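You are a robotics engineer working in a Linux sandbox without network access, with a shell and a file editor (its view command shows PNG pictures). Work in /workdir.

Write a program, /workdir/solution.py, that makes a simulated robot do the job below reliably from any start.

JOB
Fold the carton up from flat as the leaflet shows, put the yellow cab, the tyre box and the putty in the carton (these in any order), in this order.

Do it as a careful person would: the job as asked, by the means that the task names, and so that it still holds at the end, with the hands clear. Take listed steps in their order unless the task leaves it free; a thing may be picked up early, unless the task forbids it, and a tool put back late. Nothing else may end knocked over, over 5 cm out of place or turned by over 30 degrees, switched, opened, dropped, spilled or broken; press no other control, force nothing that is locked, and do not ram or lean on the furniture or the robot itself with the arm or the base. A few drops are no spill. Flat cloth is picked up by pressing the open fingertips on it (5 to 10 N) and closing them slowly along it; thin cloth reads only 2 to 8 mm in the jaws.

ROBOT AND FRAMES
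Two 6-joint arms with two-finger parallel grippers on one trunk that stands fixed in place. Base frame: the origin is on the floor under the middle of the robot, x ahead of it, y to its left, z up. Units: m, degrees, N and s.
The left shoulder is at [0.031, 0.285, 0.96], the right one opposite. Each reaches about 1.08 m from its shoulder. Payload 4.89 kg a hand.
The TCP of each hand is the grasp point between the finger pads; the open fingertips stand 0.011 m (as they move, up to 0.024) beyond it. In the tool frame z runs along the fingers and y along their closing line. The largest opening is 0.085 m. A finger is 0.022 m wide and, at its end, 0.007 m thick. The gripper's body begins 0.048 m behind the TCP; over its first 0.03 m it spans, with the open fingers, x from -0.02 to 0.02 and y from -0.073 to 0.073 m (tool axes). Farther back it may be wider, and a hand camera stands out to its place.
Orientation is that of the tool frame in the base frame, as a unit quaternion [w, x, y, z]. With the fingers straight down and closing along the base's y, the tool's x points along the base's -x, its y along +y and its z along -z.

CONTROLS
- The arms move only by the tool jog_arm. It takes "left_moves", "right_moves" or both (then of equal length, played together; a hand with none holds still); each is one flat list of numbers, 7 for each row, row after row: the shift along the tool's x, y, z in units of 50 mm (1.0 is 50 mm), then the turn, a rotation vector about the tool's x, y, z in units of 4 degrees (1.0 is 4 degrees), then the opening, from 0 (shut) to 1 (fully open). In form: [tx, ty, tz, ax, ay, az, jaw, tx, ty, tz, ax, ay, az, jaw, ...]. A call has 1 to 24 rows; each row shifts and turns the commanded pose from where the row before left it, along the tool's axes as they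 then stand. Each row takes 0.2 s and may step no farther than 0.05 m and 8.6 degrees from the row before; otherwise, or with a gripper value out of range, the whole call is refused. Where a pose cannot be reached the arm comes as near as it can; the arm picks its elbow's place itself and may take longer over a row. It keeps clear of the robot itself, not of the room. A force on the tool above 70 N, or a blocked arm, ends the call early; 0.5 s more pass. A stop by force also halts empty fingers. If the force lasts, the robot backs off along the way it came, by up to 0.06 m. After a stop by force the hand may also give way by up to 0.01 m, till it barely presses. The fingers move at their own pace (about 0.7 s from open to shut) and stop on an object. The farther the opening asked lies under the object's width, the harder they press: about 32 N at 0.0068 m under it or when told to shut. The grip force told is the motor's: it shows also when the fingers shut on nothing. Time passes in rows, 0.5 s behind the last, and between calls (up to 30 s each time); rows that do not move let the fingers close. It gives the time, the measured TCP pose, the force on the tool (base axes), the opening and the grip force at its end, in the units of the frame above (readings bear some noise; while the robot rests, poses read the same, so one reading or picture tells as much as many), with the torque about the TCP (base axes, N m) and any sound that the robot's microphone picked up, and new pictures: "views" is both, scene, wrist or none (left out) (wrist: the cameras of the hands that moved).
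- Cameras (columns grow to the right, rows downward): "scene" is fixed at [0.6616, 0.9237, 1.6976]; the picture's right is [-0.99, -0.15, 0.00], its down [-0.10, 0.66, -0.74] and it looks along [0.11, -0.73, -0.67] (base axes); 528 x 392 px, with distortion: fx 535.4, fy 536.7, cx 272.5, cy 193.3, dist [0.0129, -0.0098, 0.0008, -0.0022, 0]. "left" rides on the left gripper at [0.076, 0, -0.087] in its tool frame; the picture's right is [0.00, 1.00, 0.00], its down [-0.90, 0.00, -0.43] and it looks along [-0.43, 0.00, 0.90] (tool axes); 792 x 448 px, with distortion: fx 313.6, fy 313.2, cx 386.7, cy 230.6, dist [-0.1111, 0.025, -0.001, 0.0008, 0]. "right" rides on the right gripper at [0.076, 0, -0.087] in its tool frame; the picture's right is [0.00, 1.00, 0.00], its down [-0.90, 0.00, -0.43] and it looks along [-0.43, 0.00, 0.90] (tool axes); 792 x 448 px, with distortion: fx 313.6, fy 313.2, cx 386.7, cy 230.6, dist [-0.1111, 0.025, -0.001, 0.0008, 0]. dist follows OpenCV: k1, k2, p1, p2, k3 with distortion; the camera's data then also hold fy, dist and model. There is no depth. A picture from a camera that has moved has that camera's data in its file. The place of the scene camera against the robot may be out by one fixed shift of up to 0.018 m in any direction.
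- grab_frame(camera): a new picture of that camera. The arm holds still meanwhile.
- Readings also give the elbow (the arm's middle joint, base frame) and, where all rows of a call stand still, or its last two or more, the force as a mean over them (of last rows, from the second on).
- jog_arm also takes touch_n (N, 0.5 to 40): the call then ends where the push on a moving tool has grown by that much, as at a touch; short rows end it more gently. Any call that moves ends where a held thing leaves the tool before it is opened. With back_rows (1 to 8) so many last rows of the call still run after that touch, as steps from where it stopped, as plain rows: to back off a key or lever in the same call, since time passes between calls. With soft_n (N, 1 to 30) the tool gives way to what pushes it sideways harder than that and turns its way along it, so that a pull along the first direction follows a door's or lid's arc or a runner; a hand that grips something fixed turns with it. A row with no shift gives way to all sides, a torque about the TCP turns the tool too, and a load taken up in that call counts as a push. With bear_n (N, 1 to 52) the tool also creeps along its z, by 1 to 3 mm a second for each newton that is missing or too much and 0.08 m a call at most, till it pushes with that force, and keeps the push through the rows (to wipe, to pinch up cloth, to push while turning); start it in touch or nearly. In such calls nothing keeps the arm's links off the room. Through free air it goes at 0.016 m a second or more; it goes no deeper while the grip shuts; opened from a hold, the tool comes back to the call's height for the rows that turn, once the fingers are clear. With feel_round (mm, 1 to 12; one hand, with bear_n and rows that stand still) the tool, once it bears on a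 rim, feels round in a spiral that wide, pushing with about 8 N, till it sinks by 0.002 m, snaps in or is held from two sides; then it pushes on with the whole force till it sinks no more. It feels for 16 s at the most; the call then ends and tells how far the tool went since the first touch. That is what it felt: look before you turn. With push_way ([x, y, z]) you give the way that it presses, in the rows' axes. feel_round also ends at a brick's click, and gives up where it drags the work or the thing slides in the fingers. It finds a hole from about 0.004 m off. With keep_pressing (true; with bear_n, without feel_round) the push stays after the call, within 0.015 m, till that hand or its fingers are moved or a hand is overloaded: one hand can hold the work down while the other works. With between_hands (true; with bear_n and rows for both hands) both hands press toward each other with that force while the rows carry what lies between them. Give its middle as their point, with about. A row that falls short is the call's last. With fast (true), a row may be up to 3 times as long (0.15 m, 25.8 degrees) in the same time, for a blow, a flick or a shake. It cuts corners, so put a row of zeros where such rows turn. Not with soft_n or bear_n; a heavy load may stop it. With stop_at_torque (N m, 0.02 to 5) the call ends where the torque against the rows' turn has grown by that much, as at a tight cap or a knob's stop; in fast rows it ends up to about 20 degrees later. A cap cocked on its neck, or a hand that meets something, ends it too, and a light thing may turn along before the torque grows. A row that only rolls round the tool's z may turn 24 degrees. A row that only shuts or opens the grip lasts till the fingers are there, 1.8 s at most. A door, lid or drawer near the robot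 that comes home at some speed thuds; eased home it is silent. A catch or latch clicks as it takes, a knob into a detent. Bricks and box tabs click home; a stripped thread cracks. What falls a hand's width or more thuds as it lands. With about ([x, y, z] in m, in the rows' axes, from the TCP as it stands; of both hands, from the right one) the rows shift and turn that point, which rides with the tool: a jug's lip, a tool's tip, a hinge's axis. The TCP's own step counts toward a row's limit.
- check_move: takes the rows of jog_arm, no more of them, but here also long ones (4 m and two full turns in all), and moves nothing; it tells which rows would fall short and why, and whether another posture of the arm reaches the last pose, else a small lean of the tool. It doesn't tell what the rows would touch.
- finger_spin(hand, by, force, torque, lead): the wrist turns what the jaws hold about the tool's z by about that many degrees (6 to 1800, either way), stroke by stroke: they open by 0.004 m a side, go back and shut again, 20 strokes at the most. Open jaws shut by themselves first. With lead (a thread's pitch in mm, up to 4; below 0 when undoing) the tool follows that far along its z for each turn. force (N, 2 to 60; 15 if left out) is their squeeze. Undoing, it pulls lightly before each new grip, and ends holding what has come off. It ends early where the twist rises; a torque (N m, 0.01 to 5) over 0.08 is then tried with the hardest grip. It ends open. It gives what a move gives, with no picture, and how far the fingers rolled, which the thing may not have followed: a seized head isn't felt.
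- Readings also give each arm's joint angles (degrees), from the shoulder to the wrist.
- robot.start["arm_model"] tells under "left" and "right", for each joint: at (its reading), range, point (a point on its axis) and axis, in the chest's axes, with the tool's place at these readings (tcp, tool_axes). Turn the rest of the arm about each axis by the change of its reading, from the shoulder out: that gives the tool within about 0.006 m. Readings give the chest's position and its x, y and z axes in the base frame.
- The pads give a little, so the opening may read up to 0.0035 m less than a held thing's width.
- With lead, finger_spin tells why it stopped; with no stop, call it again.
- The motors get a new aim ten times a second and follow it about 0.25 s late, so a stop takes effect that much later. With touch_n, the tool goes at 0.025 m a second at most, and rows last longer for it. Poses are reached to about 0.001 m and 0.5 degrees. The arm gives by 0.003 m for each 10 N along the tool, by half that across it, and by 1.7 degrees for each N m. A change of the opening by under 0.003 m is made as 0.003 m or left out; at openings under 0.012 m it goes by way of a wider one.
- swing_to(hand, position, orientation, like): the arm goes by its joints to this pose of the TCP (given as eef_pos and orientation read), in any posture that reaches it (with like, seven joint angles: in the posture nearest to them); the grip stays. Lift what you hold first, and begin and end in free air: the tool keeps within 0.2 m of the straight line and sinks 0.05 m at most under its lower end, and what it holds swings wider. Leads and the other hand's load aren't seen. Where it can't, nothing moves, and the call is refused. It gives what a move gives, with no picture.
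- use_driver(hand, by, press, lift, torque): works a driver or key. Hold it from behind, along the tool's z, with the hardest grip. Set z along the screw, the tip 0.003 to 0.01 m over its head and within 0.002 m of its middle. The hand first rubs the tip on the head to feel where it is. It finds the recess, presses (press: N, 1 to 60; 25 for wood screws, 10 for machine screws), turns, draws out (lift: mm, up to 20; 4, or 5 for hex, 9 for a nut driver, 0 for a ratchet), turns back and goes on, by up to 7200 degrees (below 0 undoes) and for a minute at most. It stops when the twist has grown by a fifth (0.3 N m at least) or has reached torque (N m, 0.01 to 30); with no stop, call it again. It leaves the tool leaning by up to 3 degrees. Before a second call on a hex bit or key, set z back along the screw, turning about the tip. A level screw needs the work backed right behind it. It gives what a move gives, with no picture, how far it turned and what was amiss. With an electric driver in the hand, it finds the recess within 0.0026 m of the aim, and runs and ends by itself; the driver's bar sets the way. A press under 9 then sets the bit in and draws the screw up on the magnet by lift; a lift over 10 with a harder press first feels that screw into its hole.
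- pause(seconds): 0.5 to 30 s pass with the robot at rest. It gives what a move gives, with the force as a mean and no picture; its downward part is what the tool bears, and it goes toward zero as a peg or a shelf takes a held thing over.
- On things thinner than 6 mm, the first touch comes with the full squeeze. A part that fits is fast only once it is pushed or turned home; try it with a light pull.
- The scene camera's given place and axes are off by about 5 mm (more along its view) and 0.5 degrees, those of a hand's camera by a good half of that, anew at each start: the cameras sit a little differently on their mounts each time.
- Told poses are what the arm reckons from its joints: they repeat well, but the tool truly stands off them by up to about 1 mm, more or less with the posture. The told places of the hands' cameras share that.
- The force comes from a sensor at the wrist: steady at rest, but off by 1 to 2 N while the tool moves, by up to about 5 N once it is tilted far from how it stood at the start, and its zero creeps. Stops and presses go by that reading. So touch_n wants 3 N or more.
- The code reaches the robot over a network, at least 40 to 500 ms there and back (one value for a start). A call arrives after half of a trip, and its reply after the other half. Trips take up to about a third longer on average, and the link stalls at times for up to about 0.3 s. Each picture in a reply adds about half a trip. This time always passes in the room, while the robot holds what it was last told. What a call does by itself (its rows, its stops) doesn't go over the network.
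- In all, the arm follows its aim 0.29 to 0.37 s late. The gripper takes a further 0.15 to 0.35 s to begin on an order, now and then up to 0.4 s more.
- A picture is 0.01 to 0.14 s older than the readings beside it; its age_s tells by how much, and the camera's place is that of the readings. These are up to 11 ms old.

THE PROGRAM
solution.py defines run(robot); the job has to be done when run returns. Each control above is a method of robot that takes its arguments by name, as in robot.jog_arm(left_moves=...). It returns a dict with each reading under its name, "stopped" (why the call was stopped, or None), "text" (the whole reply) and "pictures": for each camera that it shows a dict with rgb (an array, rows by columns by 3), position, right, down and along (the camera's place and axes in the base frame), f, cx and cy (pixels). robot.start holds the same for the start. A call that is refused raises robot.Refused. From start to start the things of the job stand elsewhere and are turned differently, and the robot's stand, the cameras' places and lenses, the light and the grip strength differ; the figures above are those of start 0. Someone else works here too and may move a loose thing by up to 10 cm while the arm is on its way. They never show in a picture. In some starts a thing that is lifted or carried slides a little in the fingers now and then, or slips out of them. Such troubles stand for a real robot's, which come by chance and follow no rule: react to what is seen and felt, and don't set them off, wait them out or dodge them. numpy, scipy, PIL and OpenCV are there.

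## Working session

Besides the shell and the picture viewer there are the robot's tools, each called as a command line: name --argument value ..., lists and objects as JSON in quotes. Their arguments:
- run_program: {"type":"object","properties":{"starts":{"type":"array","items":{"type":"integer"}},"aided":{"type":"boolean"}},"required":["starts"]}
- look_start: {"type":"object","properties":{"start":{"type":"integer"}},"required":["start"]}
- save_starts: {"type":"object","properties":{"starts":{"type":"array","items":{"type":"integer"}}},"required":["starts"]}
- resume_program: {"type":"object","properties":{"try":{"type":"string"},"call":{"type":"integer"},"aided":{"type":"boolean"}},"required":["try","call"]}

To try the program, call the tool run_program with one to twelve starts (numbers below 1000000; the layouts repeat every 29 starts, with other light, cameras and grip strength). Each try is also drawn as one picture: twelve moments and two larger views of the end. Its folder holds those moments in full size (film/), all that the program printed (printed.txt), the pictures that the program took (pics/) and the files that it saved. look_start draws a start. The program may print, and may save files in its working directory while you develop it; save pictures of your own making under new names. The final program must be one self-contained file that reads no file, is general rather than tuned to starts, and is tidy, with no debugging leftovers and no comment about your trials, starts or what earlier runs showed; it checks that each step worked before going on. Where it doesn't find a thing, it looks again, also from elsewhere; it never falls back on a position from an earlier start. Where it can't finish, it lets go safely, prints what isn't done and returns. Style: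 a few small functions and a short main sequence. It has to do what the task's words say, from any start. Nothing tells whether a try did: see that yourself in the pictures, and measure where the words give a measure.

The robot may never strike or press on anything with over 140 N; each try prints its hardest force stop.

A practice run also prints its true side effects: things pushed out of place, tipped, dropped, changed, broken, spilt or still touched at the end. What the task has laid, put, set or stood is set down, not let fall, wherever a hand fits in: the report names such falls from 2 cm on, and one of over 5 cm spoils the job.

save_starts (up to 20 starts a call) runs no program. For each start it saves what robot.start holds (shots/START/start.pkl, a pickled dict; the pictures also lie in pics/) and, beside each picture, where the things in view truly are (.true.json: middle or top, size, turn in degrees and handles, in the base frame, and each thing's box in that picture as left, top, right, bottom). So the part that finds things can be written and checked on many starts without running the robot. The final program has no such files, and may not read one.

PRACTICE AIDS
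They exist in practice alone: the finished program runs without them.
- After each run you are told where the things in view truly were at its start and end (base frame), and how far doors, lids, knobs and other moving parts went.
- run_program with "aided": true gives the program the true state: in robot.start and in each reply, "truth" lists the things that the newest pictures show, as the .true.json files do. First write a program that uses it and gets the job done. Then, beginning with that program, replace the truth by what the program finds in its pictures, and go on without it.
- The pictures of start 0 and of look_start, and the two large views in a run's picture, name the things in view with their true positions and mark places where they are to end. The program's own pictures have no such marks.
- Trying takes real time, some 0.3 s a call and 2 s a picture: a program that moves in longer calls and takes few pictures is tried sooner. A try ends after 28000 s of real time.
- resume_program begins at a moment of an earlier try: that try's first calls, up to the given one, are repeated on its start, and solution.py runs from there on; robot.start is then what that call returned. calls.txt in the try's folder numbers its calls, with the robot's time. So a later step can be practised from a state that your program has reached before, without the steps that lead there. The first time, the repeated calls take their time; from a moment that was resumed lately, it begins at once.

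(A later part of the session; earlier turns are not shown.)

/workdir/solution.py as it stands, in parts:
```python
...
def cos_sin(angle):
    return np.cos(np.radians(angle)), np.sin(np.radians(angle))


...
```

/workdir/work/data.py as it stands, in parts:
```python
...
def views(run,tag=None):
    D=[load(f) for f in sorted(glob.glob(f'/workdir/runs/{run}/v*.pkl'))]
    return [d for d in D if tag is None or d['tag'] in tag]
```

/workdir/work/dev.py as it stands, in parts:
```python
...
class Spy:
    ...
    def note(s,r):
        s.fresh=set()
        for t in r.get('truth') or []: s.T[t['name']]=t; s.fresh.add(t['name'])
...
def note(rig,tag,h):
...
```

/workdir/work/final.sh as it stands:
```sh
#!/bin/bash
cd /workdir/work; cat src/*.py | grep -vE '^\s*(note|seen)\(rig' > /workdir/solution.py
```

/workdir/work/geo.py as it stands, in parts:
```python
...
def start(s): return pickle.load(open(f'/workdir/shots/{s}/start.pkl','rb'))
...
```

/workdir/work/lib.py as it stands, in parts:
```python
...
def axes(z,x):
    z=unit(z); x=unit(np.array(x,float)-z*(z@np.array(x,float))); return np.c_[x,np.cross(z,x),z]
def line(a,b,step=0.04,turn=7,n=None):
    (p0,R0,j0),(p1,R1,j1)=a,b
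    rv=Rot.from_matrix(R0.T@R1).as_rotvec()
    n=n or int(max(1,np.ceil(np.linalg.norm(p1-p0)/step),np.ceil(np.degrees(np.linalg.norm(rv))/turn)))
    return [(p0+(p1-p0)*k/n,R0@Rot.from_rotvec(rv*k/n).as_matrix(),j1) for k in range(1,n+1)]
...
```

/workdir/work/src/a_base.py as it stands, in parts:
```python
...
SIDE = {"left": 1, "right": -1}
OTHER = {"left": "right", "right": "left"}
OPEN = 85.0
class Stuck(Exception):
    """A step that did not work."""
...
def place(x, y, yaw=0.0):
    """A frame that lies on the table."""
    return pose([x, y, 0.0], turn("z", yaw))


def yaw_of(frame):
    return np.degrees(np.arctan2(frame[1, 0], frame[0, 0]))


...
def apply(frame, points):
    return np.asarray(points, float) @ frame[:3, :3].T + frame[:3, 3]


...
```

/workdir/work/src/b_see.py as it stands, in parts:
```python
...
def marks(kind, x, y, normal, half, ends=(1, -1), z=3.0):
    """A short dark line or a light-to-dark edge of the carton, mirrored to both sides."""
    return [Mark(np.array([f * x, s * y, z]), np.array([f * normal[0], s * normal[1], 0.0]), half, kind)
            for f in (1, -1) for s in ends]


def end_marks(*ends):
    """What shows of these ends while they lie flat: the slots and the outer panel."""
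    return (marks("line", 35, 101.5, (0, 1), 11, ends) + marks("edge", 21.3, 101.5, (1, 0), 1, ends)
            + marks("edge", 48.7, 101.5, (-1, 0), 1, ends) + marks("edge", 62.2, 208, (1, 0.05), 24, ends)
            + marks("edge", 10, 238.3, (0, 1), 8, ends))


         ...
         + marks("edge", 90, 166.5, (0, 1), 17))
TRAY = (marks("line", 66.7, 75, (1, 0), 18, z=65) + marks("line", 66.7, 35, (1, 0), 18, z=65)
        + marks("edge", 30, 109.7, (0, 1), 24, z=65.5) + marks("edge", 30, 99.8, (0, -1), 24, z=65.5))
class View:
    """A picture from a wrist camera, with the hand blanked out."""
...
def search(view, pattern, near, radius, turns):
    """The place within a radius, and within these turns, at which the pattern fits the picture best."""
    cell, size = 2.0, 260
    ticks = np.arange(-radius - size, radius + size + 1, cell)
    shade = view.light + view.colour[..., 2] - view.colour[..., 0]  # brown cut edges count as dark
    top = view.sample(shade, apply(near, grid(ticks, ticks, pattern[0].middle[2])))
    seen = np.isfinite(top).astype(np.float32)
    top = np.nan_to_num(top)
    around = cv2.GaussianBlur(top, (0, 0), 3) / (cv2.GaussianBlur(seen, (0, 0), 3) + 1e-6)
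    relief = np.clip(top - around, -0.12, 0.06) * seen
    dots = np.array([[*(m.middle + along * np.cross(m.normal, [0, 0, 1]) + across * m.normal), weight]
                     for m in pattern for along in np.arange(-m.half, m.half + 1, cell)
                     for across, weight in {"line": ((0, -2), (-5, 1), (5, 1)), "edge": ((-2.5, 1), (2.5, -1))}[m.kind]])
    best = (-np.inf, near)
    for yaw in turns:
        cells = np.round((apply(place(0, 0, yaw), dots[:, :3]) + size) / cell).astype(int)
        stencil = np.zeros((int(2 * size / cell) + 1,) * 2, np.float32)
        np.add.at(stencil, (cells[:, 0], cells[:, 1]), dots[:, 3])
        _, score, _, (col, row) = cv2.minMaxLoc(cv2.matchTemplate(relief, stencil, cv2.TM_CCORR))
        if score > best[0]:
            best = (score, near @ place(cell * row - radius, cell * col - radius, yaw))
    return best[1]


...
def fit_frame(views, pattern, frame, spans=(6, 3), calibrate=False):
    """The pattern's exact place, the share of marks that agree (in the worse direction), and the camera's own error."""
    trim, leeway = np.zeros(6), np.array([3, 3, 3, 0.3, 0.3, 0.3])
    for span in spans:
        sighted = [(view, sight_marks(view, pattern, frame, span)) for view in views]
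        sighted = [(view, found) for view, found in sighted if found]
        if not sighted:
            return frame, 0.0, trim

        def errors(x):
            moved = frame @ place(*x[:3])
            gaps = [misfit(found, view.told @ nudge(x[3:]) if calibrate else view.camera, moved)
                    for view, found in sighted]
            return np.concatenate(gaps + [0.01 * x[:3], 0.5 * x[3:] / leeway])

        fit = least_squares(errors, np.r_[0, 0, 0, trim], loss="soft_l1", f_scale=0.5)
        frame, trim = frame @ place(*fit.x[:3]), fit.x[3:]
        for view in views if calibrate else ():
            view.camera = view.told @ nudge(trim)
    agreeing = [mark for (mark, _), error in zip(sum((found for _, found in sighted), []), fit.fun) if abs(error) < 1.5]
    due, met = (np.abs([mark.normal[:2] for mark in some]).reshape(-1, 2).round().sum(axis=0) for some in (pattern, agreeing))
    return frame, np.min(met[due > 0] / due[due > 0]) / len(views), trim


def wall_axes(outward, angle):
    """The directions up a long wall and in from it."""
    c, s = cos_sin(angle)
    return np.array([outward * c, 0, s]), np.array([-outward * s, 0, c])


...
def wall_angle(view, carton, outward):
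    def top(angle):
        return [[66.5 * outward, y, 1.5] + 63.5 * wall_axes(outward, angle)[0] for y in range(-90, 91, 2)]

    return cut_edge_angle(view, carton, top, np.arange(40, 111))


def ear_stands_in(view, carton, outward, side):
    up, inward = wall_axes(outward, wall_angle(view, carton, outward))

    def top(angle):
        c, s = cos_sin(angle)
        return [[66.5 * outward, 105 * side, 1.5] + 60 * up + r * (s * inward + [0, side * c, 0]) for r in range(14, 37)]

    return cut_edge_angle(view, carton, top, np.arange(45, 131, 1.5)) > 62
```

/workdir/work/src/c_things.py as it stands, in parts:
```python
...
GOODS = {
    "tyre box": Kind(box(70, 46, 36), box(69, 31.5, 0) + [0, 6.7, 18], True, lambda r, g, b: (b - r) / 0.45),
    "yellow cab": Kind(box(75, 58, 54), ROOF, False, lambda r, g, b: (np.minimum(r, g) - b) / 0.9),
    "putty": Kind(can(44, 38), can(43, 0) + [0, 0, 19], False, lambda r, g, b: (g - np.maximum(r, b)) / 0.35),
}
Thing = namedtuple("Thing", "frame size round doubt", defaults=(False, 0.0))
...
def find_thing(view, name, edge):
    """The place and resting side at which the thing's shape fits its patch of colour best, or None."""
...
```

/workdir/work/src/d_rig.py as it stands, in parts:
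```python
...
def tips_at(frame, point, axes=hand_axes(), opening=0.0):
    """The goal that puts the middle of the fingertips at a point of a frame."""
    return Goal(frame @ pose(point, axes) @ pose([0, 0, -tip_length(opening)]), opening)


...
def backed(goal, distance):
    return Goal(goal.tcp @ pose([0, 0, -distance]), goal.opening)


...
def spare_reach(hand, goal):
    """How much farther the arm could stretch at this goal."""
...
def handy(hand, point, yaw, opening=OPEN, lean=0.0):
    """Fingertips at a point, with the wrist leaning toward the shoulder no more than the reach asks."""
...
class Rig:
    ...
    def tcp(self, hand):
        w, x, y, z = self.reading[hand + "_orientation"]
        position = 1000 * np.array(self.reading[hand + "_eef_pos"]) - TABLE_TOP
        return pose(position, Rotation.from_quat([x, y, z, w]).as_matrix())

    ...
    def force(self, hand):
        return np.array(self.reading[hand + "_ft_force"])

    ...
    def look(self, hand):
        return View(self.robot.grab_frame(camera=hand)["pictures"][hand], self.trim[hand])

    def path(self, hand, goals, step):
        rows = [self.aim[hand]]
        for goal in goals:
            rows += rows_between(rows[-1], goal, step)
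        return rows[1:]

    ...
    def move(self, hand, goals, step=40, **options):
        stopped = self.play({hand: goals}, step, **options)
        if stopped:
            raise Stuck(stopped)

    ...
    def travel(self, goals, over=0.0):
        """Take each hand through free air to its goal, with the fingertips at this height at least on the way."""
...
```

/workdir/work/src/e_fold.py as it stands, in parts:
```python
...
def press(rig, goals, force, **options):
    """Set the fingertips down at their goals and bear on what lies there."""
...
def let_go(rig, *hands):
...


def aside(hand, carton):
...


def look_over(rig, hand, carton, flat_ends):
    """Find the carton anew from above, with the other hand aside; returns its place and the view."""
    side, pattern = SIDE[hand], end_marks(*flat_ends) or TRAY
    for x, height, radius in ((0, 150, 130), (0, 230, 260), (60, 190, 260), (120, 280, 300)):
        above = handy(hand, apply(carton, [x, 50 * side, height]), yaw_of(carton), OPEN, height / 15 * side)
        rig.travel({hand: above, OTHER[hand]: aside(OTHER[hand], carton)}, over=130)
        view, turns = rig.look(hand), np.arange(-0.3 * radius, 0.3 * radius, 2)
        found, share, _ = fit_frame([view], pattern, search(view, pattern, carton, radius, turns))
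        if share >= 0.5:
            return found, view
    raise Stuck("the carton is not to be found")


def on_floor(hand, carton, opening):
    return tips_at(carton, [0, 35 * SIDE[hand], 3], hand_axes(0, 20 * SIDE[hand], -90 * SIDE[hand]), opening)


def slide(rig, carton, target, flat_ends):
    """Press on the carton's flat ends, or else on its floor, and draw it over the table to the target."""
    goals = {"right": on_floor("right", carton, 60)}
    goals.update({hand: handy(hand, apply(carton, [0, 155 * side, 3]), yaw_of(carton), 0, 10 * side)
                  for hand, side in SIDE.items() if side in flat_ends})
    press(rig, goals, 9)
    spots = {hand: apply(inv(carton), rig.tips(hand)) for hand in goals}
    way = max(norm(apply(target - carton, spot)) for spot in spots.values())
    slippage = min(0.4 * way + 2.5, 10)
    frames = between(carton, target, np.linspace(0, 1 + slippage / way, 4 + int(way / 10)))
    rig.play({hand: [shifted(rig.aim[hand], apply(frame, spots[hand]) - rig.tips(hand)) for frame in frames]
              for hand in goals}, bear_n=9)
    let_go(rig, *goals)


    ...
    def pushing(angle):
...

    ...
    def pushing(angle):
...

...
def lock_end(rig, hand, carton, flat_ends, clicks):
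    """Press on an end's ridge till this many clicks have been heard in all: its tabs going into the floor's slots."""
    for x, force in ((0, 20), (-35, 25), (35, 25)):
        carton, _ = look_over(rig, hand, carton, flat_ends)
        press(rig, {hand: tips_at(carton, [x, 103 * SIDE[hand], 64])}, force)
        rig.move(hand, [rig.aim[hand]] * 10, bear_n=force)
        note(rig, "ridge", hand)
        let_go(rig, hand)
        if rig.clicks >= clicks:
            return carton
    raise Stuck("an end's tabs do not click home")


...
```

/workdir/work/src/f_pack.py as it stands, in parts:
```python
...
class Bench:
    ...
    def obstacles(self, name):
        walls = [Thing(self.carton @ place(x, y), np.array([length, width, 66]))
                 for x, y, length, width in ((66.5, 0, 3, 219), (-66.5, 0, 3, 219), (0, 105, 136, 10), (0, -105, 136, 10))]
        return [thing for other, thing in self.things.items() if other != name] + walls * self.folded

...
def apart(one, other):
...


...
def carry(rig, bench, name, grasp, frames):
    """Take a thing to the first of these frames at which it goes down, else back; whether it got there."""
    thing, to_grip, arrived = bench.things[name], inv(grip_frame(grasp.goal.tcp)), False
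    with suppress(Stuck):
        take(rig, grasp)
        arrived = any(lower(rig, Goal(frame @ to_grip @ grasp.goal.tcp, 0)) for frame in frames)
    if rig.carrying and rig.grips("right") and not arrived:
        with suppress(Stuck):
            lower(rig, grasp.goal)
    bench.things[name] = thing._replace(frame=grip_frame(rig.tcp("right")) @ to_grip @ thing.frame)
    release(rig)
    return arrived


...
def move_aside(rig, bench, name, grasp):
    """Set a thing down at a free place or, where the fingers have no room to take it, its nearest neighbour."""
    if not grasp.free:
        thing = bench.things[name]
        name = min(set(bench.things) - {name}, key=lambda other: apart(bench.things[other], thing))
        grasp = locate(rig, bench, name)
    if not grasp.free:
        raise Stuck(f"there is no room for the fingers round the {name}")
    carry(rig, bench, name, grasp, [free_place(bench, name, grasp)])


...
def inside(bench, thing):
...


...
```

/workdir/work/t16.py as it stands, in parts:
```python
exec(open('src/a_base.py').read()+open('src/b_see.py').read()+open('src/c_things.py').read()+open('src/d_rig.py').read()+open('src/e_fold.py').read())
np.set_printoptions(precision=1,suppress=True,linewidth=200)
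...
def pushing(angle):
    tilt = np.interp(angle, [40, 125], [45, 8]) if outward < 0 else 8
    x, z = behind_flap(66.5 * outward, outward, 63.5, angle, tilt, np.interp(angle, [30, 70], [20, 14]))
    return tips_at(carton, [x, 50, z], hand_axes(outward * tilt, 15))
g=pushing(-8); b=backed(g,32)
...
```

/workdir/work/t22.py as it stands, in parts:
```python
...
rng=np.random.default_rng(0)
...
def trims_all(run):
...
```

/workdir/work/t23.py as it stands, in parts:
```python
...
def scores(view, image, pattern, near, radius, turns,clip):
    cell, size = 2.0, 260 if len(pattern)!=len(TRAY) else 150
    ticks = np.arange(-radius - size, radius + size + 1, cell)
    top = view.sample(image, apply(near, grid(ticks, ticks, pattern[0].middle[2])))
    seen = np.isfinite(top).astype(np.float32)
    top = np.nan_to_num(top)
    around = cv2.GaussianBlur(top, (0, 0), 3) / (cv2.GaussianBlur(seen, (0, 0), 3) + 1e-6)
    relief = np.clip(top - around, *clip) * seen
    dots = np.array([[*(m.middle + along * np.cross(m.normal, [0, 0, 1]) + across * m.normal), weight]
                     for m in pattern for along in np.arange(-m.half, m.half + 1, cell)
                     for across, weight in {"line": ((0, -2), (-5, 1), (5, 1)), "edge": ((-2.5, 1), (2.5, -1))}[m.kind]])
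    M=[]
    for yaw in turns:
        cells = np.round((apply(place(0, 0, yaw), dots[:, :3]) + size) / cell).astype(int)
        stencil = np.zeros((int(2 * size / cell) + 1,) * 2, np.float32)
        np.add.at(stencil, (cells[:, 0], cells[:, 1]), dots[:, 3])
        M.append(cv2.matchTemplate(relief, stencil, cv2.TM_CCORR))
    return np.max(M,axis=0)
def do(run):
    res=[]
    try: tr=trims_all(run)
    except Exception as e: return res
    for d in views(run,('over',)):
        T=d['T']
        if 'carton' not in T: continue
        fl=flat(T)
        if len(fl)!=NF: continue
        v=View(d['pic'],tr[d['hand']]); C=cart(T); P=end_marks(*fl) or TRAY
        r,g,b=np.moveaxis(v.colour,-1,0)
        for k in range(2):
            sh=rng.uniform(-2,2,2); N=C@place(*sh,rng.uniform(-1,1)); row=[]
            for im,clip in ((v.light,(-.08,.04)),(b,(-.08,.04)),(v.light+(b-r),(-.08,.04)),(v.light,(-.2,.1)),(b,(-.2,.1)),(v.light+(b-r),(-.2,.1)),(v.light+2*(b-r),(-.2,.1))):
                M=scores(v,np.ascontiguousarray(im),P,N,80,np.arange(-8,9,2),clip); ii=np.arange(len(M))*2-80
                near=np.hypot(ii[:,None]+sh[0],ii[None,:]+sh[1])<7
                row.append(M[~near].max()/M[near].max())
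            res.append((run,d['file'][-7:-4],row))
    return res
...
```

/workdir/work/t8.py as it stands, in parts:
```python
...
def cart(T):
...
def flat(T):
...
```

View /workdir/work/v.png

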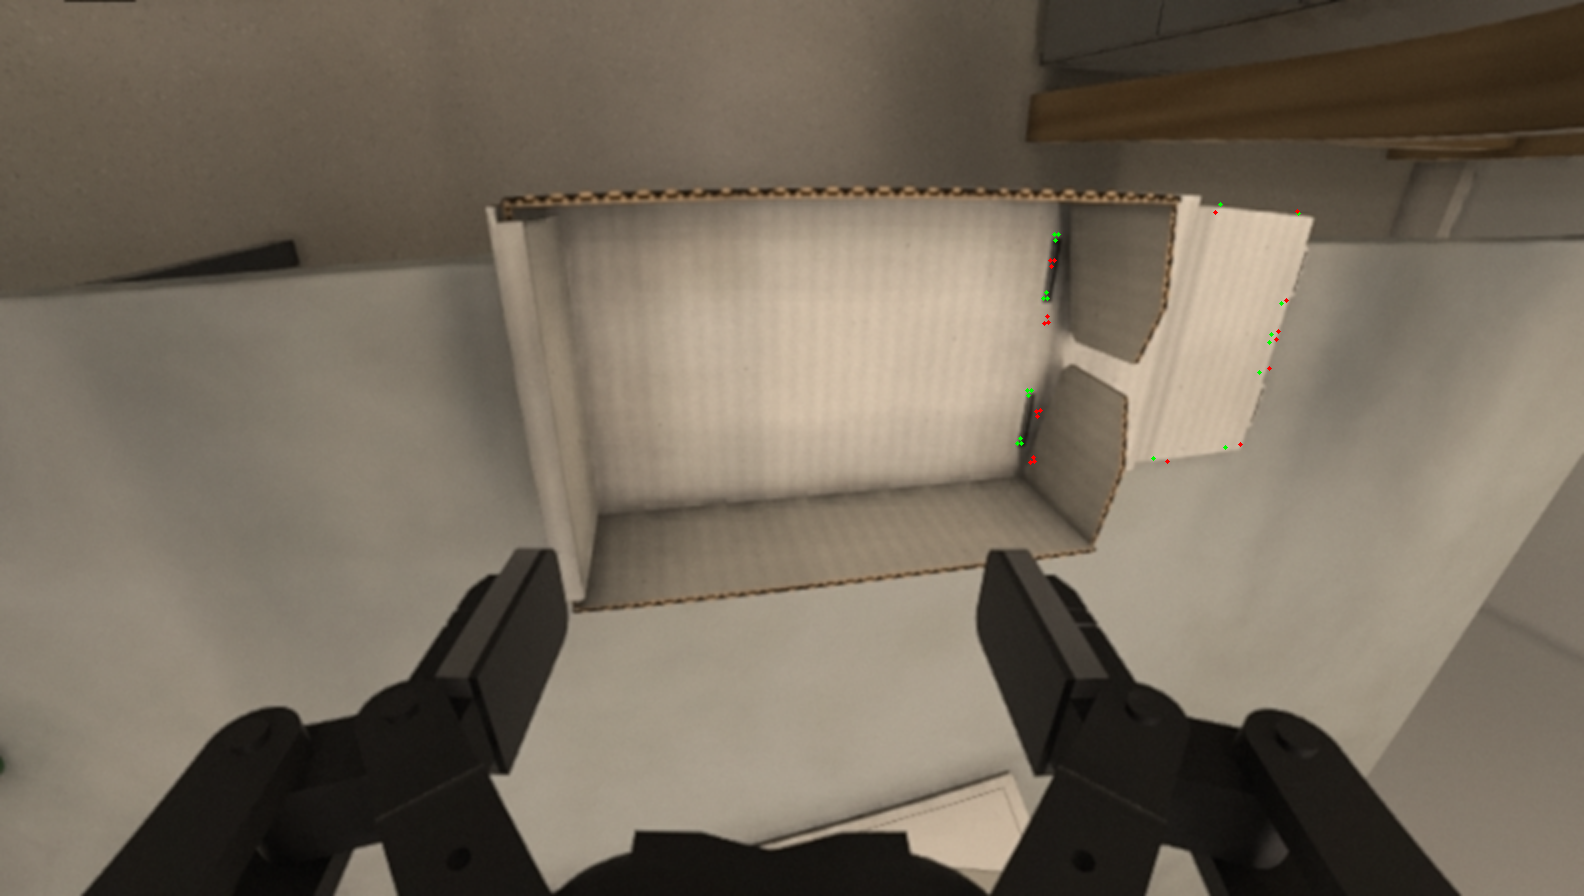

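```bash
cd /workdir/work; python - <<'E'
s=open('src/e_fold.py').read()
old=s[s.index("def look_over("):s.index("def on_floor(")]
new='''def look_over(rig, hand, carton, flat_ends):
    """Find the carton anew from above, from more places while the fit is poor; returns its place and the view."""
    side, pattern, fits = SIDE[hand], end_marks(*flat_ends) or TRAY, []
    for x, height, radius in ((0, 150, 130), (0, 230, 260), (60, 190, 260), (120, 280, 300)):
        above = handy(hand, apply(carton, [x, 50 * side, height]), yaw_of(carton), OPEN, height / 15 * side)
        rig.travel({hand: above, OTHER[hand]: aside(OTHER[hand], carton)}, over=130)
        view, turns = rig.look(hand), np.arange(-0.3 * radius, 0.3 * radius, 2)
        for guess in (search(view, pattern, carton, radius, turns), carton):
            fits.append((*fit_frame([view], pattern, guess)[:2], view))
        found, share, view = max(fits, key=lambda fit: fit[1])
        if share > (0.85 if flat_ends else 0.6):
            break
    if share < 0.5:
        raise Stuck("the carton is not to be found")
    return found, view


'''
s=s.replace(old,new)
s=s.replace('''              for hand in goals}, bear_n=9)
    let_go(rig, *goals)
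''','''              for hand in goals}, bear_n=9)
''')
s=s.replace('''        slide(rig, carton, target, flat_ends)
        carton = target
''','''        with suppress(Stuck):
            slide(rig, carton, target, flat_ends)
            carton = target
        let_go(rig, *SIDE)
''')
open('src/e_fold.py','w').write(s)
E
sed -n '/\[24[0-9]\]/,$p' /workdir/runs/045_start48/log.txt | cut -c1-200 | head -40
cat > t26.py <<'E'
from t22 import *
def do(run):
    res=[]
    try: tr=trims_all(run)
    except Exception as e: return res
    for d in views(run,('over',)):
        T=d['T']
        if 'carton' not in T or len(flat(T))!=NF: continue
        v=View(d['pic'],tr[d['hand']]); C=cart(T); P=end_marks(*flat(T)) or TRAY
        for k in range(40):
            S=C@place(*rng.normal(0,10,2),rng.normal(0,4)); F,q,_=fit_frame([v],P,S)
            e=inv(C)@F
            res.append((run,d['file'][-7:-4],d['hand'],e[0,3],e[1,3],yaw_of(e),q))
    return res
if __name__=='__main__':
    NF=int(sys.argv[1])
    runs=sorted(os.path.basename(r) for p in sys.argv[2:] for r in glob.glob(f'/workdir/runs/{p}*'))
    with Pool(2) as P: R=sum(P.map(do,runs,1),[])
    a=np.array([r[3:] for r in R]); bad=(np.hypot(a[:,0],a[:,1])>5)
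    np.set_printoptions(precision=2)
    print(len(R),'bad',np.unique(a[bad,3].round(2),return_counts=True),'\ngood',np.unique(a[~bad,3].round(2),return_counts=True))
    for r,b in zip(R,bad):
        if b and r[6]>(0.8 if NF else 0.6): print(*r[:3],np.array(r[3:6]),r[6])
E
export OMP_NUM_THREADS=1 OPENBLAS_NUM_THREADS=1; time python t26.py 1 036 039 044 045 | head -30; time python t26.py 0 045 | head -30
```

```text
[240] t=582.0 look right (689.4,130.2,1.8) err (-0.6,-0.7,-0.5)
[242] t=584.4 look right (689.2,130.1,2.1) err (-0.8,-0.8,-0.2)
[244] t=589.4 seen tyre box (768.8,-163.8,107.5) h36 d2.3 err [-1.4  1.6] 0 tilt 0
[246] t=591.9 seen tyre box (769.1,-163.6,107.9) h36 d1.9 err [-1.2  1.3] 1 tilt 0
[249] grip: tip [  67.6 -297.2   12.9] F [0.4 0.1 0.2] w 40.3 g 0.1 
[250] grip: tip [  67.6 -297.2   12.4] F [ 0.2 -0.1  0. ] w 36.3 g 0.0 
[251] grip: tip [  67.6 -297.2   11.9] F [ 0.4 -0.1 -0.1] w 30.3 g 0.0 
!! STUCK the fingers close on nothing pack_goods:1079 < pack:1061 < carry:1230 < carry:981 < take:955
[251] TROUBLE left: tip [  2.1 258.8 170.5] F [-0.2 -1.5 -1.6] w 0.0 g 22.2 
[251] TROUBLE right: tip [  67.6 -297.2   11.9] F [ 0.4 -0.1 -0.1] w 30.3 g 0.0 
[254] carried tyre box w46 False to (769.2,-163.3,108.0) in carton (69.3,-296.2,105.9)
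[256] t=614.7 look right (689.4,130.1,1.9) err (-0.7,-0.8,-0.3)
[258] t=619.7 seen tyre box (800.6,-70.9,106.1) h36 d2.4 err [-1.4  1.9] 0 tilt 0
[260] t=622.6 seen tyre box (801.5,-70.9,106.9) h36 d1.8 err [-1.7  1. ] 1 tilt 0
[263] grip: tip [ 103.9 -205.7   13.4] F [-0.2  0.4 -0.2] w 45.1 g 15.7 tyre box in hand [-1.4 -0.5 17.3] tilt 0 
[265] above: tip [ 1.3 15.1 96.2] F [ 0.2  0.1 -1.2] w 45.1 g 16.3 tyre box in hand [-1.3 -0.2 17.1] tilt 0 
   [266] STOP stopped in row 24 (right hand): the force on the tool changed by as much as was asked; the commanded pose now 
[266] down: tip [-0.6 14.9 16.3] F [0.8 0.9 0.5] w 45.1 g 15.7 tyre box in hand [-1.2  0.1 17.2] tilt 0 
[269] carried tyre box w46 True to (688.8,145.9,1.9) in carton (-0.0,15.8,-0.0)
[271] t=651.2 look right (689.3,130.2,2.0) err (-0.7,-0.7,-0.3)
[273] t=655.3 seen yellow cab (903.9,-109.8,117.2) h54 d1.5 err [0.6 0.9] 0 tilt 0
[275] t=657.6 seen yellow cab (903.8,-109.9,117.4) h54 d1.3 err [0.6 1. ] 0 tilt 0
[278] grip: tip [ 205.1 -250.4   28.7] F [-0.1  0.3 -0.5] w 58.1 g 21.8 yellow cab in hand [ 1.6 -0.1 20.9] tilt 0 
[280] above: tip [ -0.7 -54.9 109.3] F [ 1.3  1.  -2.6] w 58.1 g 22.1 yellow cab in hand [ 1.3  0.5 20.6] tilt 1 
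   [281] STOP stopped in row 24 (right hand): the force on the tool changed by as much as was asked; the commanded pose now 
[281] down: tip [ -0.5 -54.2  31.8] F [ 0.   0.7 -0.2] w 58.1 g 22.1 yellow cab in hand [ 1.1 -0.3 21.2] tilt 0 
[284] carried yellow cab w58 True to (691.6,76.8,-88.3) in carton (0.5,-53.5,-90.2)
[286] t=688.9 look right (688.7,130.4,2.1) err (-1.3,-0.6,-0.1)
[288] t=692.9 seen putty (684.4,-220.9,-45.1) h38 d1.6 err [-1.3 -1.4] 0 tilt 0
[290] t=695.5 seen putty (683.7,-221.1,-48.7) h38 d1.4 err [-1.8 -1.7] 0 tilt 0
[293] grip: tip [ -19.7 -351.6   17.4] F [-0.1  1.   0.5] w 43.3 g 18.9 putty in hand [-1.9 -0.2 20.6] tilt 0 
[295] above: tip [ -1.   68.8 101.2] F [ 0.3  0.4 -1.7] w 43.3 g 18.3 putty in hand [-2.3  0.2 20.4] tilt 0 
   [296] STOP stopped in row 24 (right hand): the force on the tool changed by as much as was asked; the commanded pose now 
[296] down: tip [-1.1 68.5 20.3] F [ 0.   1.  -0.1] w 43.3 g 18.8 tyre box in hand [53.5 -1.8 21.7] tilt 0 putty in hand [-1.6  0.1 20.5] tilt 0 
[299] carried putty w44 True to (686.2,199.4,32.2) in carton (0.1,69.1,30.1)
[301] t=725.3 look right (689.0,130.5,2.1) err (-1.0,-0.5,-0.2)
[305] end: tip [ -0.9 273.3 207.9] F [-0.2 -0.8 -1.7] w 0.0 g 22.5 C(690.0,131.0,2.2) L1=90 L2=90 L3=89 R1=90 R2=93 R3=86 eLF=90 eRB=90 eRF=90 wB=89 wF=89
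FINAL tyre box (0.6,15.0,-0.2) 0.761 0
FINAL yellow cab (-0.2,-55.0,-90.2) 0.77 0
FINAL putty (-1.3,70.1,60.8) 0.762 0
2720 bad (array([0.  , 0.17, 0.25, 0.33, 0.5 , 0.67, 0.75, 0.83]), array([290, 235, 371, 569, 571,  73,   9,   2])) 
good (array([0.  , 0.17, 0.25, 0.33, 0.5 , 0.67, 0.75, 0.83, 1.  ]), array([ 24,  14,   6,  68,  30,  16,   7,  18, 417]))
039_start47 180 right [-18.46   0.53  -0.75] 0.8333333333333334
039_start51 218 right [-14.41   1.13  -0.46] 0.8333333333333334
2040 bad (array([0.  , 0.12, 0.25, 0.38, 0.5 , 0.62, 0.75]), array([387, 198, 385, 137,  93,  62,  49])) 
good (array([0.  , 0.12, 0.25, 0.38, 0.5 , 0.62, 0.75, 0.88]), array([  7,  30,  72,  53,  66,  75, 391,  35]))
045_start33 204 left [ 1.46 13.92  0.44] 0.625
045_start33 212 right [ -0.25 -13.8    0.81] 0.75
045_start33 228 right [  0.21 -13.91   0.33] 0.625
045_start33 228 right [  0.41 -14.11   0.11] 0.625
045_start33 230 right [  0.47 -14.61  -0.04] 0.75
045_start33 248 right [  0.29 -13.97   0.54] 0.625
045_start33 248 right [  0.29 -14.84   0.1 ] 0.625
045_start33 248 right [  0.11 -14.1    0.74] 0.625
045_start33 263 right [ -0.08 -14.5    0.37] 0.625
045_start33 263 right [ -0.19 -14.38   0.61] 0.75
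045_start33 263 right [ -0.02 -14.47   0.42] 0.75
045_start33 263 right [ -0.06 -14.43   0.38] 0.75
045_start33 279 right [ -0.29 -14.52   0.85] 0.625
045_start33 279 right [-19.97  -1.17  -0.47] 0.625
045_start33 279 right [ -0.12 -14.71   0.49] 0.75
045_start33 279 right [ -0.06 -14.78   0.38] 0.75
045_start33 279 right [ -0.2  -14.54   0.7 ] 0.75
045_start33 279 right [ -0.08 -14.71   0.46] 0.75
045_start33 279 right [ -0.03 -14.62   0.45] 0.75
045_start41 214 left [ 1.09 13.86 -0.48] 0.625
045_start41 222 right [ -1.41 -12.24  -0.38] 0.75
045_start41 222 right [ -1.31 -12.22  -0.51] 0.75
045_start41 230 right [ -0.66 -13.16   0.18] 0.625
045_start41 230 right [ -0.88 -13.14   0.4 ] 0.625
045_start41 230 right [ -0.95 -13.09   0.4 ] 0.625
045_start41 232 right [ -0.7  -12.55   0.4 ] 0.625
045_start41 232 right [ -0.49 -12.55   0.09] 0.625
045_start41 247 right [ -0.83 -13.03   0.16] 0.625
real	0m27.960s
user	0m52.897s
sys	0m0.693s

real	0m22.349s
user	0m38.817s
sys	0m0.216s
```

```bash
cd /workdir/work; python - <<'E'
s=open('t23.py').read()
s=s.replace("for im,clip in ((v.light,(-.08,.04)),(b,(-.08,.04)),(v.light+(b-r),(-.08,.04)),(v.light,(-.2,.1)),(b,(-.2,.1)),(v.light+(b-r),(-.2,.1)),(v.light+2*(b-r),(-.2,.1))):","for P in PP:\n                im,clip=v.light+b-r,(-.12,.06)")
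s=s.replace("size = 2.0, 260 if len(pattern)!=len(TRAY) else 150","size = 2.0, 150")
s=s.replace("def do(run):",'''R0=marks("edge", 30, 109.7, (0, 1), 24, z=65.5) + marks("edge", 30, 99.8, (0, -1), 24, z=65.5)
L=lambda y,h: marks("line", 66.7, y, (1, 0), h, z=65)
PP=[TRAY,L(85,18)+L(40,18)+R0,L(85,18)+R0,L(85,18)+L(20,10)+R0,L(90,13)+R0,L(85,18)+marks("edge", 30, 99.8, (0, -1), 24, z=65.5),L(85,18)+marks("edge", 30, 109.7, (0, 1), 24, z=65.5)]
def do(run):''')
open('t27.py','w').write(s)
E
export OMP_NUM_THREADS=1 OPENBLAS_NUM_THREADS=1; time python t27.py 0 034 035 036 039 044 045
```

```text
524
[[0.76 0.72 0.7  0.68 0.75 0.72 0.73]
 [0.81 0.77 0.82 0.75 0.85 0.82 0.85]
 [0.84 0.8  0.86 0.79 0.91 0.85 0.92]
 [0.88 0.85 0.91 0.82 0.93 0.9  0.98]
 [0.97 0.95 1.12 0.96 1.26 1.22 1.09]]
('036_start49', '178') [0.97 0.95 1.12 0.96 1.26 1.14 1.08]
('036_start49', '178') [0.94 0.91 1.04 0.93 1.04 1.22 1.09]
('036_start30', '219') [0.78 0.81 0.92 0.86 0.92 0.81 0.89]
('039_start32', '265') [0.8  0.81 0.83 0.84 0.86 0.79 0.94]
real	1m1.004s
user	1m57.509s
sys	0m0.685s
```

```bash
cd /workdir/work; python - <<'E'
s=open('src/b_see.py').read()
s=s.replace('marks("line", 66.7, 75, (1, 0), 18, z=65) + marks("line", 66.7, 35, (1, 0), 18, z=65)','marks("line", 66.7, 85, (1, 0), 18, z=65) + marks("line", 66.7, 20, (1, 0), 10, z=65)')
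open('src/b_see.py','w').write(s)
s=open('src/e_fold.py').read()
old=s[s.index("        for guess in (search(view, pattern"):s.index("def on_floor(")]
new='''        for guess in (search(view, pattern, carton, radius, turns), carton):
            found, share, _ = fit_frame([view], pattern, guess)
            if share > (0.85 if flat_ends else 0.45):
                return found, view
            fits.append((share, found, view))
    share, found, view = max(fits, key=lambda fit: fit[0])
    if share < 0.5:
        raise Stuck("the carton is not to be found")
    return found, view


'''
s=s.replace(old,new)
old=s[s.index("    for x, force in ((0, 20), (-35, 25), (35, 25)):"):s.index("        if rig.clicks >= clicks:")]
new='''    for x, force in ((0, 20), (-35, 25), (35, 25), (0, 30)):
        carton, _ = look_over(rig, hand, carton, flat_ends)
        with suppress(Stuck):
            press(rig, {hand: tips_at(carton, [x, 103 * SIDE[hand], 64])}, force)
            rig.move(hand, [rig.aim[hand]] * 10, bear_n=force)
        note(rig, "ridge", hand)
        let_go(rig, hand)
'''
s=s.replace(old,new)
open('src/e_fold.py','w').write(s)
E
export OMP_NUM_THREADS=1 OPENBLAS_NUM_THREADS=1; python t24.py 0 034 035 036 039 044 045; grep -h "STUCK" /workdir/runs/03[4-9]*/log.txt /workdir/runs/04*/log.txt | cut -c1-60 | sed 's/ [a-z_<>]*:[0-9].*//' | sort | uniq -c
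```

```text
1048 bad 1 good share [25.  62.5 62.5 75. ] err [0.8 0.7 0.3 2.  2.2 0.7 2.5 3.6 1. ]
036_start49 178 right [-0.3 21.  -0.4] 0.5
036_start49 178 right [-0.5 -1.6 -0.5] 0.375
036_start49 178 right [-0.4 -1.7 -0.5] 0.375
036_start49 178 right [-0.4  3.6 -0.3] 0.25
      3 !! STUCK a hand does not get to its place
      1 !! STUCK an ear does not stay in
      1 !! STUCK an end's tabs do not click home
      5 !! STUCK provoked drop
      1 !! STUCK stopped in row 12 (right hand): the force on the to
      1 !! STUCK stopped in row 13 (right hand): the held thing left
      4 !! STUCK stopped in row 3 (right hand): the held thing left 
      1 !! STUCK stopped in row 5 (right hand): the held thing left 
      1 !! STUCK the carton does not slide to its place
      3 !! STUCK the fingers close on nothing
      1 !! STUCK the fingers do not bear on the carton
      1 !! STUCK the flat carton is not in sight
      1 !! STUCK the thing has slipped from the fingers
      2 !! STUCK the tyre box is not to be made out
      1 STUCK the carton does not slide to its place
      1 STUCK the yellow cab does not go into the carton
```

```bash
cd /workdir/work; ./final.sh; python -m pyflakes /workdir/solution.py 2>&1 | head; python -m pycodestyle --max-line-length=125 /workdir/solution.py 2>&1 | head; awk 'length>120{print FILENAME": "FNR": "length}' /workdir/solution.py; wc /workdir/solution.py; grep -nE "note\(|seen\(|truth|open\(|pickle" /workdir/solution.py; python - <<'E'
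import ast,re
s=open('/workdir/solution.py').read(); t=ast.parse(s)
names=[n.name for n in ast.walk(t) if isinstance(n,(ast.FunctionDef,ast.ClassDef))]+[x.id for n in t.body if isinstance(n,ast.Assign) for x in n.targets if isinstance(x,ast.Name)]+[a.asname or a.name for n in t.body if isinstance(n,(ast.Import,ast.ImportFrom)) for a in n.names]
print([n for n in names if len(re.findall(r'\b'+n+r'\b',s))<2])
print(sorted(((n.end_lineno-n.lineno+1,n.name) for n in ast.walk(t) if isinstance(n,ast.FunctionDef)),reverse=True)[:8], len([n for n in ast.walk(t) if isinstance(n,ast.FunctionDef)]))
print([m.start() for m in re.finditer(r'\n\n\n\n',s)])
L=s.split('\n')
for i,l in enumerate(L):
    if re.match(r'(def|class) ',l) and (L[i-1] or (L[i-2] and not L[i-2].startswith('# --'))): print('blank?',i+1,l)
E
```

```text
python3.13: No module named pyflakes
python3.13: No module named pycodestyle
/workdir/solution.py: 154: 121
/workdir/solution.py: 218: 126
/workdir/solution.py: 249: 121
/workdir/solution.py: 294: 124
/workdir/solution.py: 478: 121
/workdir/solution.py: 550: 129
/workdir/solution.py: 654: 124
/workdir/solution.py: 701: 127
/workdir/solution.py: 722: 125
/workdir/solution.py: 744: 141
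/workdir/solution.py: 844: 123
/workdir/solution.py: 897: 122
/workdir/solution.py: 1061: 129
 1133  6821 53161 /workdir/solution.py
['run']
[(35, 'find_thing'), (22, 'search'), (22, 'fit_frame'), (21, 'sight_marks'), (19, 'find_edge'), (18, 'travel'), (18, 'outline'), (17, 'fold_wall')] 120
[24144]
blank? 253 def find_edge(views, blank):
```

```bash
cd /workdir/work; for n in 154 218 249 294 478 550 654 701 722 744 844 897 1061; do sed -n "${n}p" /workdir/solution.py; done; sed -n 248,256p /workdir/solution.py; tail -c 200 src/d_rig.py | cat -A | tail -4; head -4 src/e_fold.py | cat -A
```

```text
                     for across, weight in {"line": ((0, -2), (-5, 1), (5, 1)), "edge": ((-2.5, 1), (2.5, -1))}[m.kind]])
    due, met = (np.abs([mark.normal[:2] for mark in some]).reshape(-1, 2).round().sum(axis=0) for some in (pattern, agreeing))
        return [[66.5 * outward, 105 * side, 1.5] + 60 * up + r * (s * inward + [0, side * c, 0]) for r in range(14, 37)]
ROOF = np.array([[x, side * y, 27] for x, y in ((37, 26), (35, 28), (-23, 28), (-29.5, 25), (-32, 19)) for side in (1, -1)])
        self.clicks += sum(line.count("click") for line in self.reading["text"].splitlines() if line.startswith("heard"))
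        if all(rig.force(hand)[2] > force / 3 and abs(rig.tcp(hand)[2, 3] - goal.tcp[2, 3]) < 9 for hand, goal in goals.items()):
        tilt, lean = (np.interp(angle, [40, 125], [45, 8]), np.interp(angle, [20, 70], [4, 15])) if outward < 0 else (8, 15)
        return tips_at(carton, point + [-62, 0, 0] + normal * (np.abs(cos_sin(angle)) @ [15.5, 10]) + depth * axes[:, 2], axes)
    rig.move(hand, [pushing(np.interp(b, [0, 20, 60, 90], [90, 94, 88, 86]), b, 42 - 0.07 * b, np.interp(b, [0, 60], [8, 0]))
    way_down = ((72, 56, 54), (72, 53, 50), (72, 50, 46), (72, 47, 42), (72, 35, 42), (75, 27, 38), (76, 23, 38), (78, 19, 34), (79, 13, 34))
                 for x, y, length, width in ((66.5, 0, 3, 219), (-66.5, 0, 3, 219), (0, 105, 136, 10), (0, -105, 136, 10))]
        tilts = [tilt for tilt, goal in goals.items() if min(spare_reach("right", backed(goal, d)) for d in (0, 130)) > 8]
        missing = [name for name in GOODS if tries[name][-1:] != [True] or not inside(bench, find_thing(view, name, bench.edge))]
        c, s = cos_sin(angle)
        return [[66.5 * outward, 105 * side, 1.5] + 60 * up + r * (s * inward + [0, side * c, 0]) for r in range(14, 37)]

    return cut_edge_angle(view, carton, top, np.arange(45, 131, 1.5)) > 62

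def find_edge(views, blank):
    """A frame on the table's near edge, with X pointing onto the table."""
    across, along = np.arange(-420, -60, 2.0), np.arange(-600, 401, 8.0)

            if not routes:$
                return$
        raise Stuck("a hand does not get to its place")$
$
$
$
# ---------------------------------------------------------------- folding$
$
```

```bash
cd /workdir/work; cp -r src src_046; python - <<'E'
def sub(f,*pairs):
    s=open(f).read()
    for a,b in pairs:
        assert s.count(a)==1,(f,a)
        s=s.replace(a,b)
    open(f,'w').write(s)
sub('src/b_see.py',
('''    dots = np.array([[*(m.middle + along * np.cross(m.normal, [0, 0, 1]) + across * m.normal), weight]
                     for m in pattern for along in np.arange(-m.half, m.half + 1, cell)
                     for across, weight in {"line": ((0, -2), (-5, 1), (5, 1)), "edge": ((-2.5, 1), (2.5, -1))}[m.kind]])
''','''    profiles = {"line": ((0, -2), (-5, 1), (5, 1)), "edge": ((-2.5, 1), (2.5, -1))}
    dots = np.array([[*(m.middle + along * np.cross(m.normal, [0, 0, 1]) + across * m.normal), weight]
                     for m in pattern for along in np.arange(-m.half, m.half + 1, cell)
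                     for across, weight in profiles[m.kind]])
'''),
('''    agreeing = [mark for (mark, _), error in zip(sum((found for _, found in sighted), []), fit.fun) if abs(error) < 1.5]
    due, met = (np.abs([mark.normal[:2] for mark in some]).reshape(-1, 2).round().sum(axis=0) for some in (pattern, agreeing))
''','''    all_marks = [mark for _, found in sighted for mark, _ in found]
    agreeing = [mark for mark, error in zip(all_marks, fit.fun) if abs(error) < 1.5]
    due, met = (np.abs([mark.normal[:2] for mark in some]).reshape(-1, 2).round().sum(axis=0)
                for some in (pattern, agreeing))
'''),
('''        return [[66.5 * outward, 105 * side, 1.5] + 60 * up + r * (s * inward + [0, side * c, 0]) for r in range(14, 37)]
''','''        return [corner + r * (s * inward + [0, side * c, 0]) for r in range(14, 37)]
'''),
('''    up, inward = wall_axes(outward, wall_angle(view, carton, outward))
''','''    up, inward = wall_axes(outward, wall_angle(view, carton, outward))
    corner = [66.5 * outward, 105 * side, 1.5] + 60 * up
'''))
sub('src/c_things.py',
('''
def find_edge(''','''

def find_edge('''),
('''ROOF = np.array([[x, side * y, 27] for x, y in ((37, 26), (35, 28), (-23, 28), (-29.5, 25), (-32, 19)) for side in (1, -1)])
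''','''ROOF = np.array([[x, side * y, 27] for side in (1, -1)
                 for x, y in ((37, 26), (35, 28), (-23, 28), (-29.5, 25), (-32, 19))])
'''))
sub('src/d_rig.py',
('''        self.clicks += sum(line.count("click") for line in self.reading["text"].splitlines() if line.startswith("heard"))
''','''        sounds = [line for line in self.reading["text"].splitlines() if line.startswith("heard")]
        self.clicks += " ".join(sounds).count("click")
'''),
('''does not get to its place")

''','''does not get to its place")
'''))
sub('src/e_fold.py',
('''        if all(rig.force(hand)[2] > force / 3 and abs(rig.tcp(hand)[2, 3] - goal.tcp[2, 3]) < 9 for hand, goal in goals.items()):
''','''        if all(rig.force(hand)[2] > force / 3 and abs(rig.tcp(hand)[2, 3] - goal.tcp[2, 3]) < 9
               for hand, goal in goals.items()):
'''),
('''        tilt, lean = (np.interp(angle, [40, 125], [45, 8]), np.interp(angle, [20, 70], [4, 15])) if outward < 0 else (8, 15)
''','''        tilt = np.interp(angle, [40, 125], [45, 8]) if outward < 0 else 8
        lean = np.interp(angle, [20, 70], [4, 15]) if outward < 0 else 15
'''),
('''        return tips_at(carton, point + [-62, 0, 0] + normal * (np.abs(cos_sin(angle)) @ [15.5, 10]) + depth * axes[:, 2], axes)
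''','''        below = normal * (np.abs(cos_sin(angle)) @ [15.5, 10])
        return tips_at(carton, point + [-62, 0, 0] + below + depth * axes[:, 2], axes)
'''),
('''    rig.move(hand, [pushing(np.interp(b, [0, 20, 60, 90], [90, 94, 88, 86]), b, 42 - 0.07 * b, np.interp(b, [0, 60], [8, 0]))
                    for b in range(5, 91, 5)])
''','''    rig.move(hand, [pushing(np.interp(b, [0, 20, 60, 90], [90, 94, 88, 86]), b, 42 - 0.07 * b,
                            np.interp(b, [0, 60], [8, 0])) for b in range(5, 91, 5)])
'''),
('''    way_down = ((72, 56, 54), (72, 53, 50), (72, 50, 46), (72, 47, 42), (72, 35, 42), (75, 27, 38), (76, 23, 38), (78, 19, 34), (79, 13, 34))
''','''    way_down = ((72, 56, 54), (72, 53, 50), (72, 50, 46), (72, 47, 42), (72, 35, 42),
                (75, 27, 38), (76, 23, 38), (78, 19, 34), (79, 13, 34))
'''))
sub('src/f_pack.py',
('''        walls = [Thing(self.carton @ place(x, y), np.array([length, width, 66]))
                 for x, y, length, width in ((66.5, 0, 3, 219), (-66.5, 0, 3, 219), (0, 105, 136, 10), (0, -105, 136, 10))]
''','''        walls = [Thing(self.carton @ place(side * x, side * y), np.array([length, width, 66]))
                 for x, y, length, width in ((66.5, 0, 3, 219), (0, 105, 136, 10)) for side in (1, -1)]
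'''),
('''        tilts = [tilt for tilt, goal in goals.items() if min(spare_reach("right", backed(goal, d)) for d in (0, 130)) > 8]
''','''        tilts = [tilt for tilt in goals if min(spare_reach("right", backed(goals[tilt], d)) for d in (0, 130)) > 8]
'''),
('''        missing = [name for name in GOODS if tries[name][-1:] != [True] or not inside(bench, find_thing(view, name, bench.edge))]
''','''        missing = [name for name in GOODS
                   if tries[name][-1:] != [True] or not inside(bench, find_thing(view, name, bench.edge))]
'''),
('''key=lambda other: apart(bench.things[other], thing))''','''key=lambda other: apart(bench.things[other], thing), default=name)'''))
E
./final.sh; awk 'length>120{print FILENAME": "FNR": "length}' /workdir/solution.py; python - <<'E'
import re
s=open('/workdir/solution.py').read()
print([m.start() for m in re.finditer(r'\n\n\n\n',s)])
L=s.split('\n')
for i,l in enumerate(L):
    if re.match(r'(def|class) ',l) and (L[i-1] or (L[i-2] and not L[i-2].startswith('# --'))): print('blank?',i+1,l)
E
python -m py_compile /workdir/solution.py; cp /workdir/solution.py final_a.py
```

```text
[]
```

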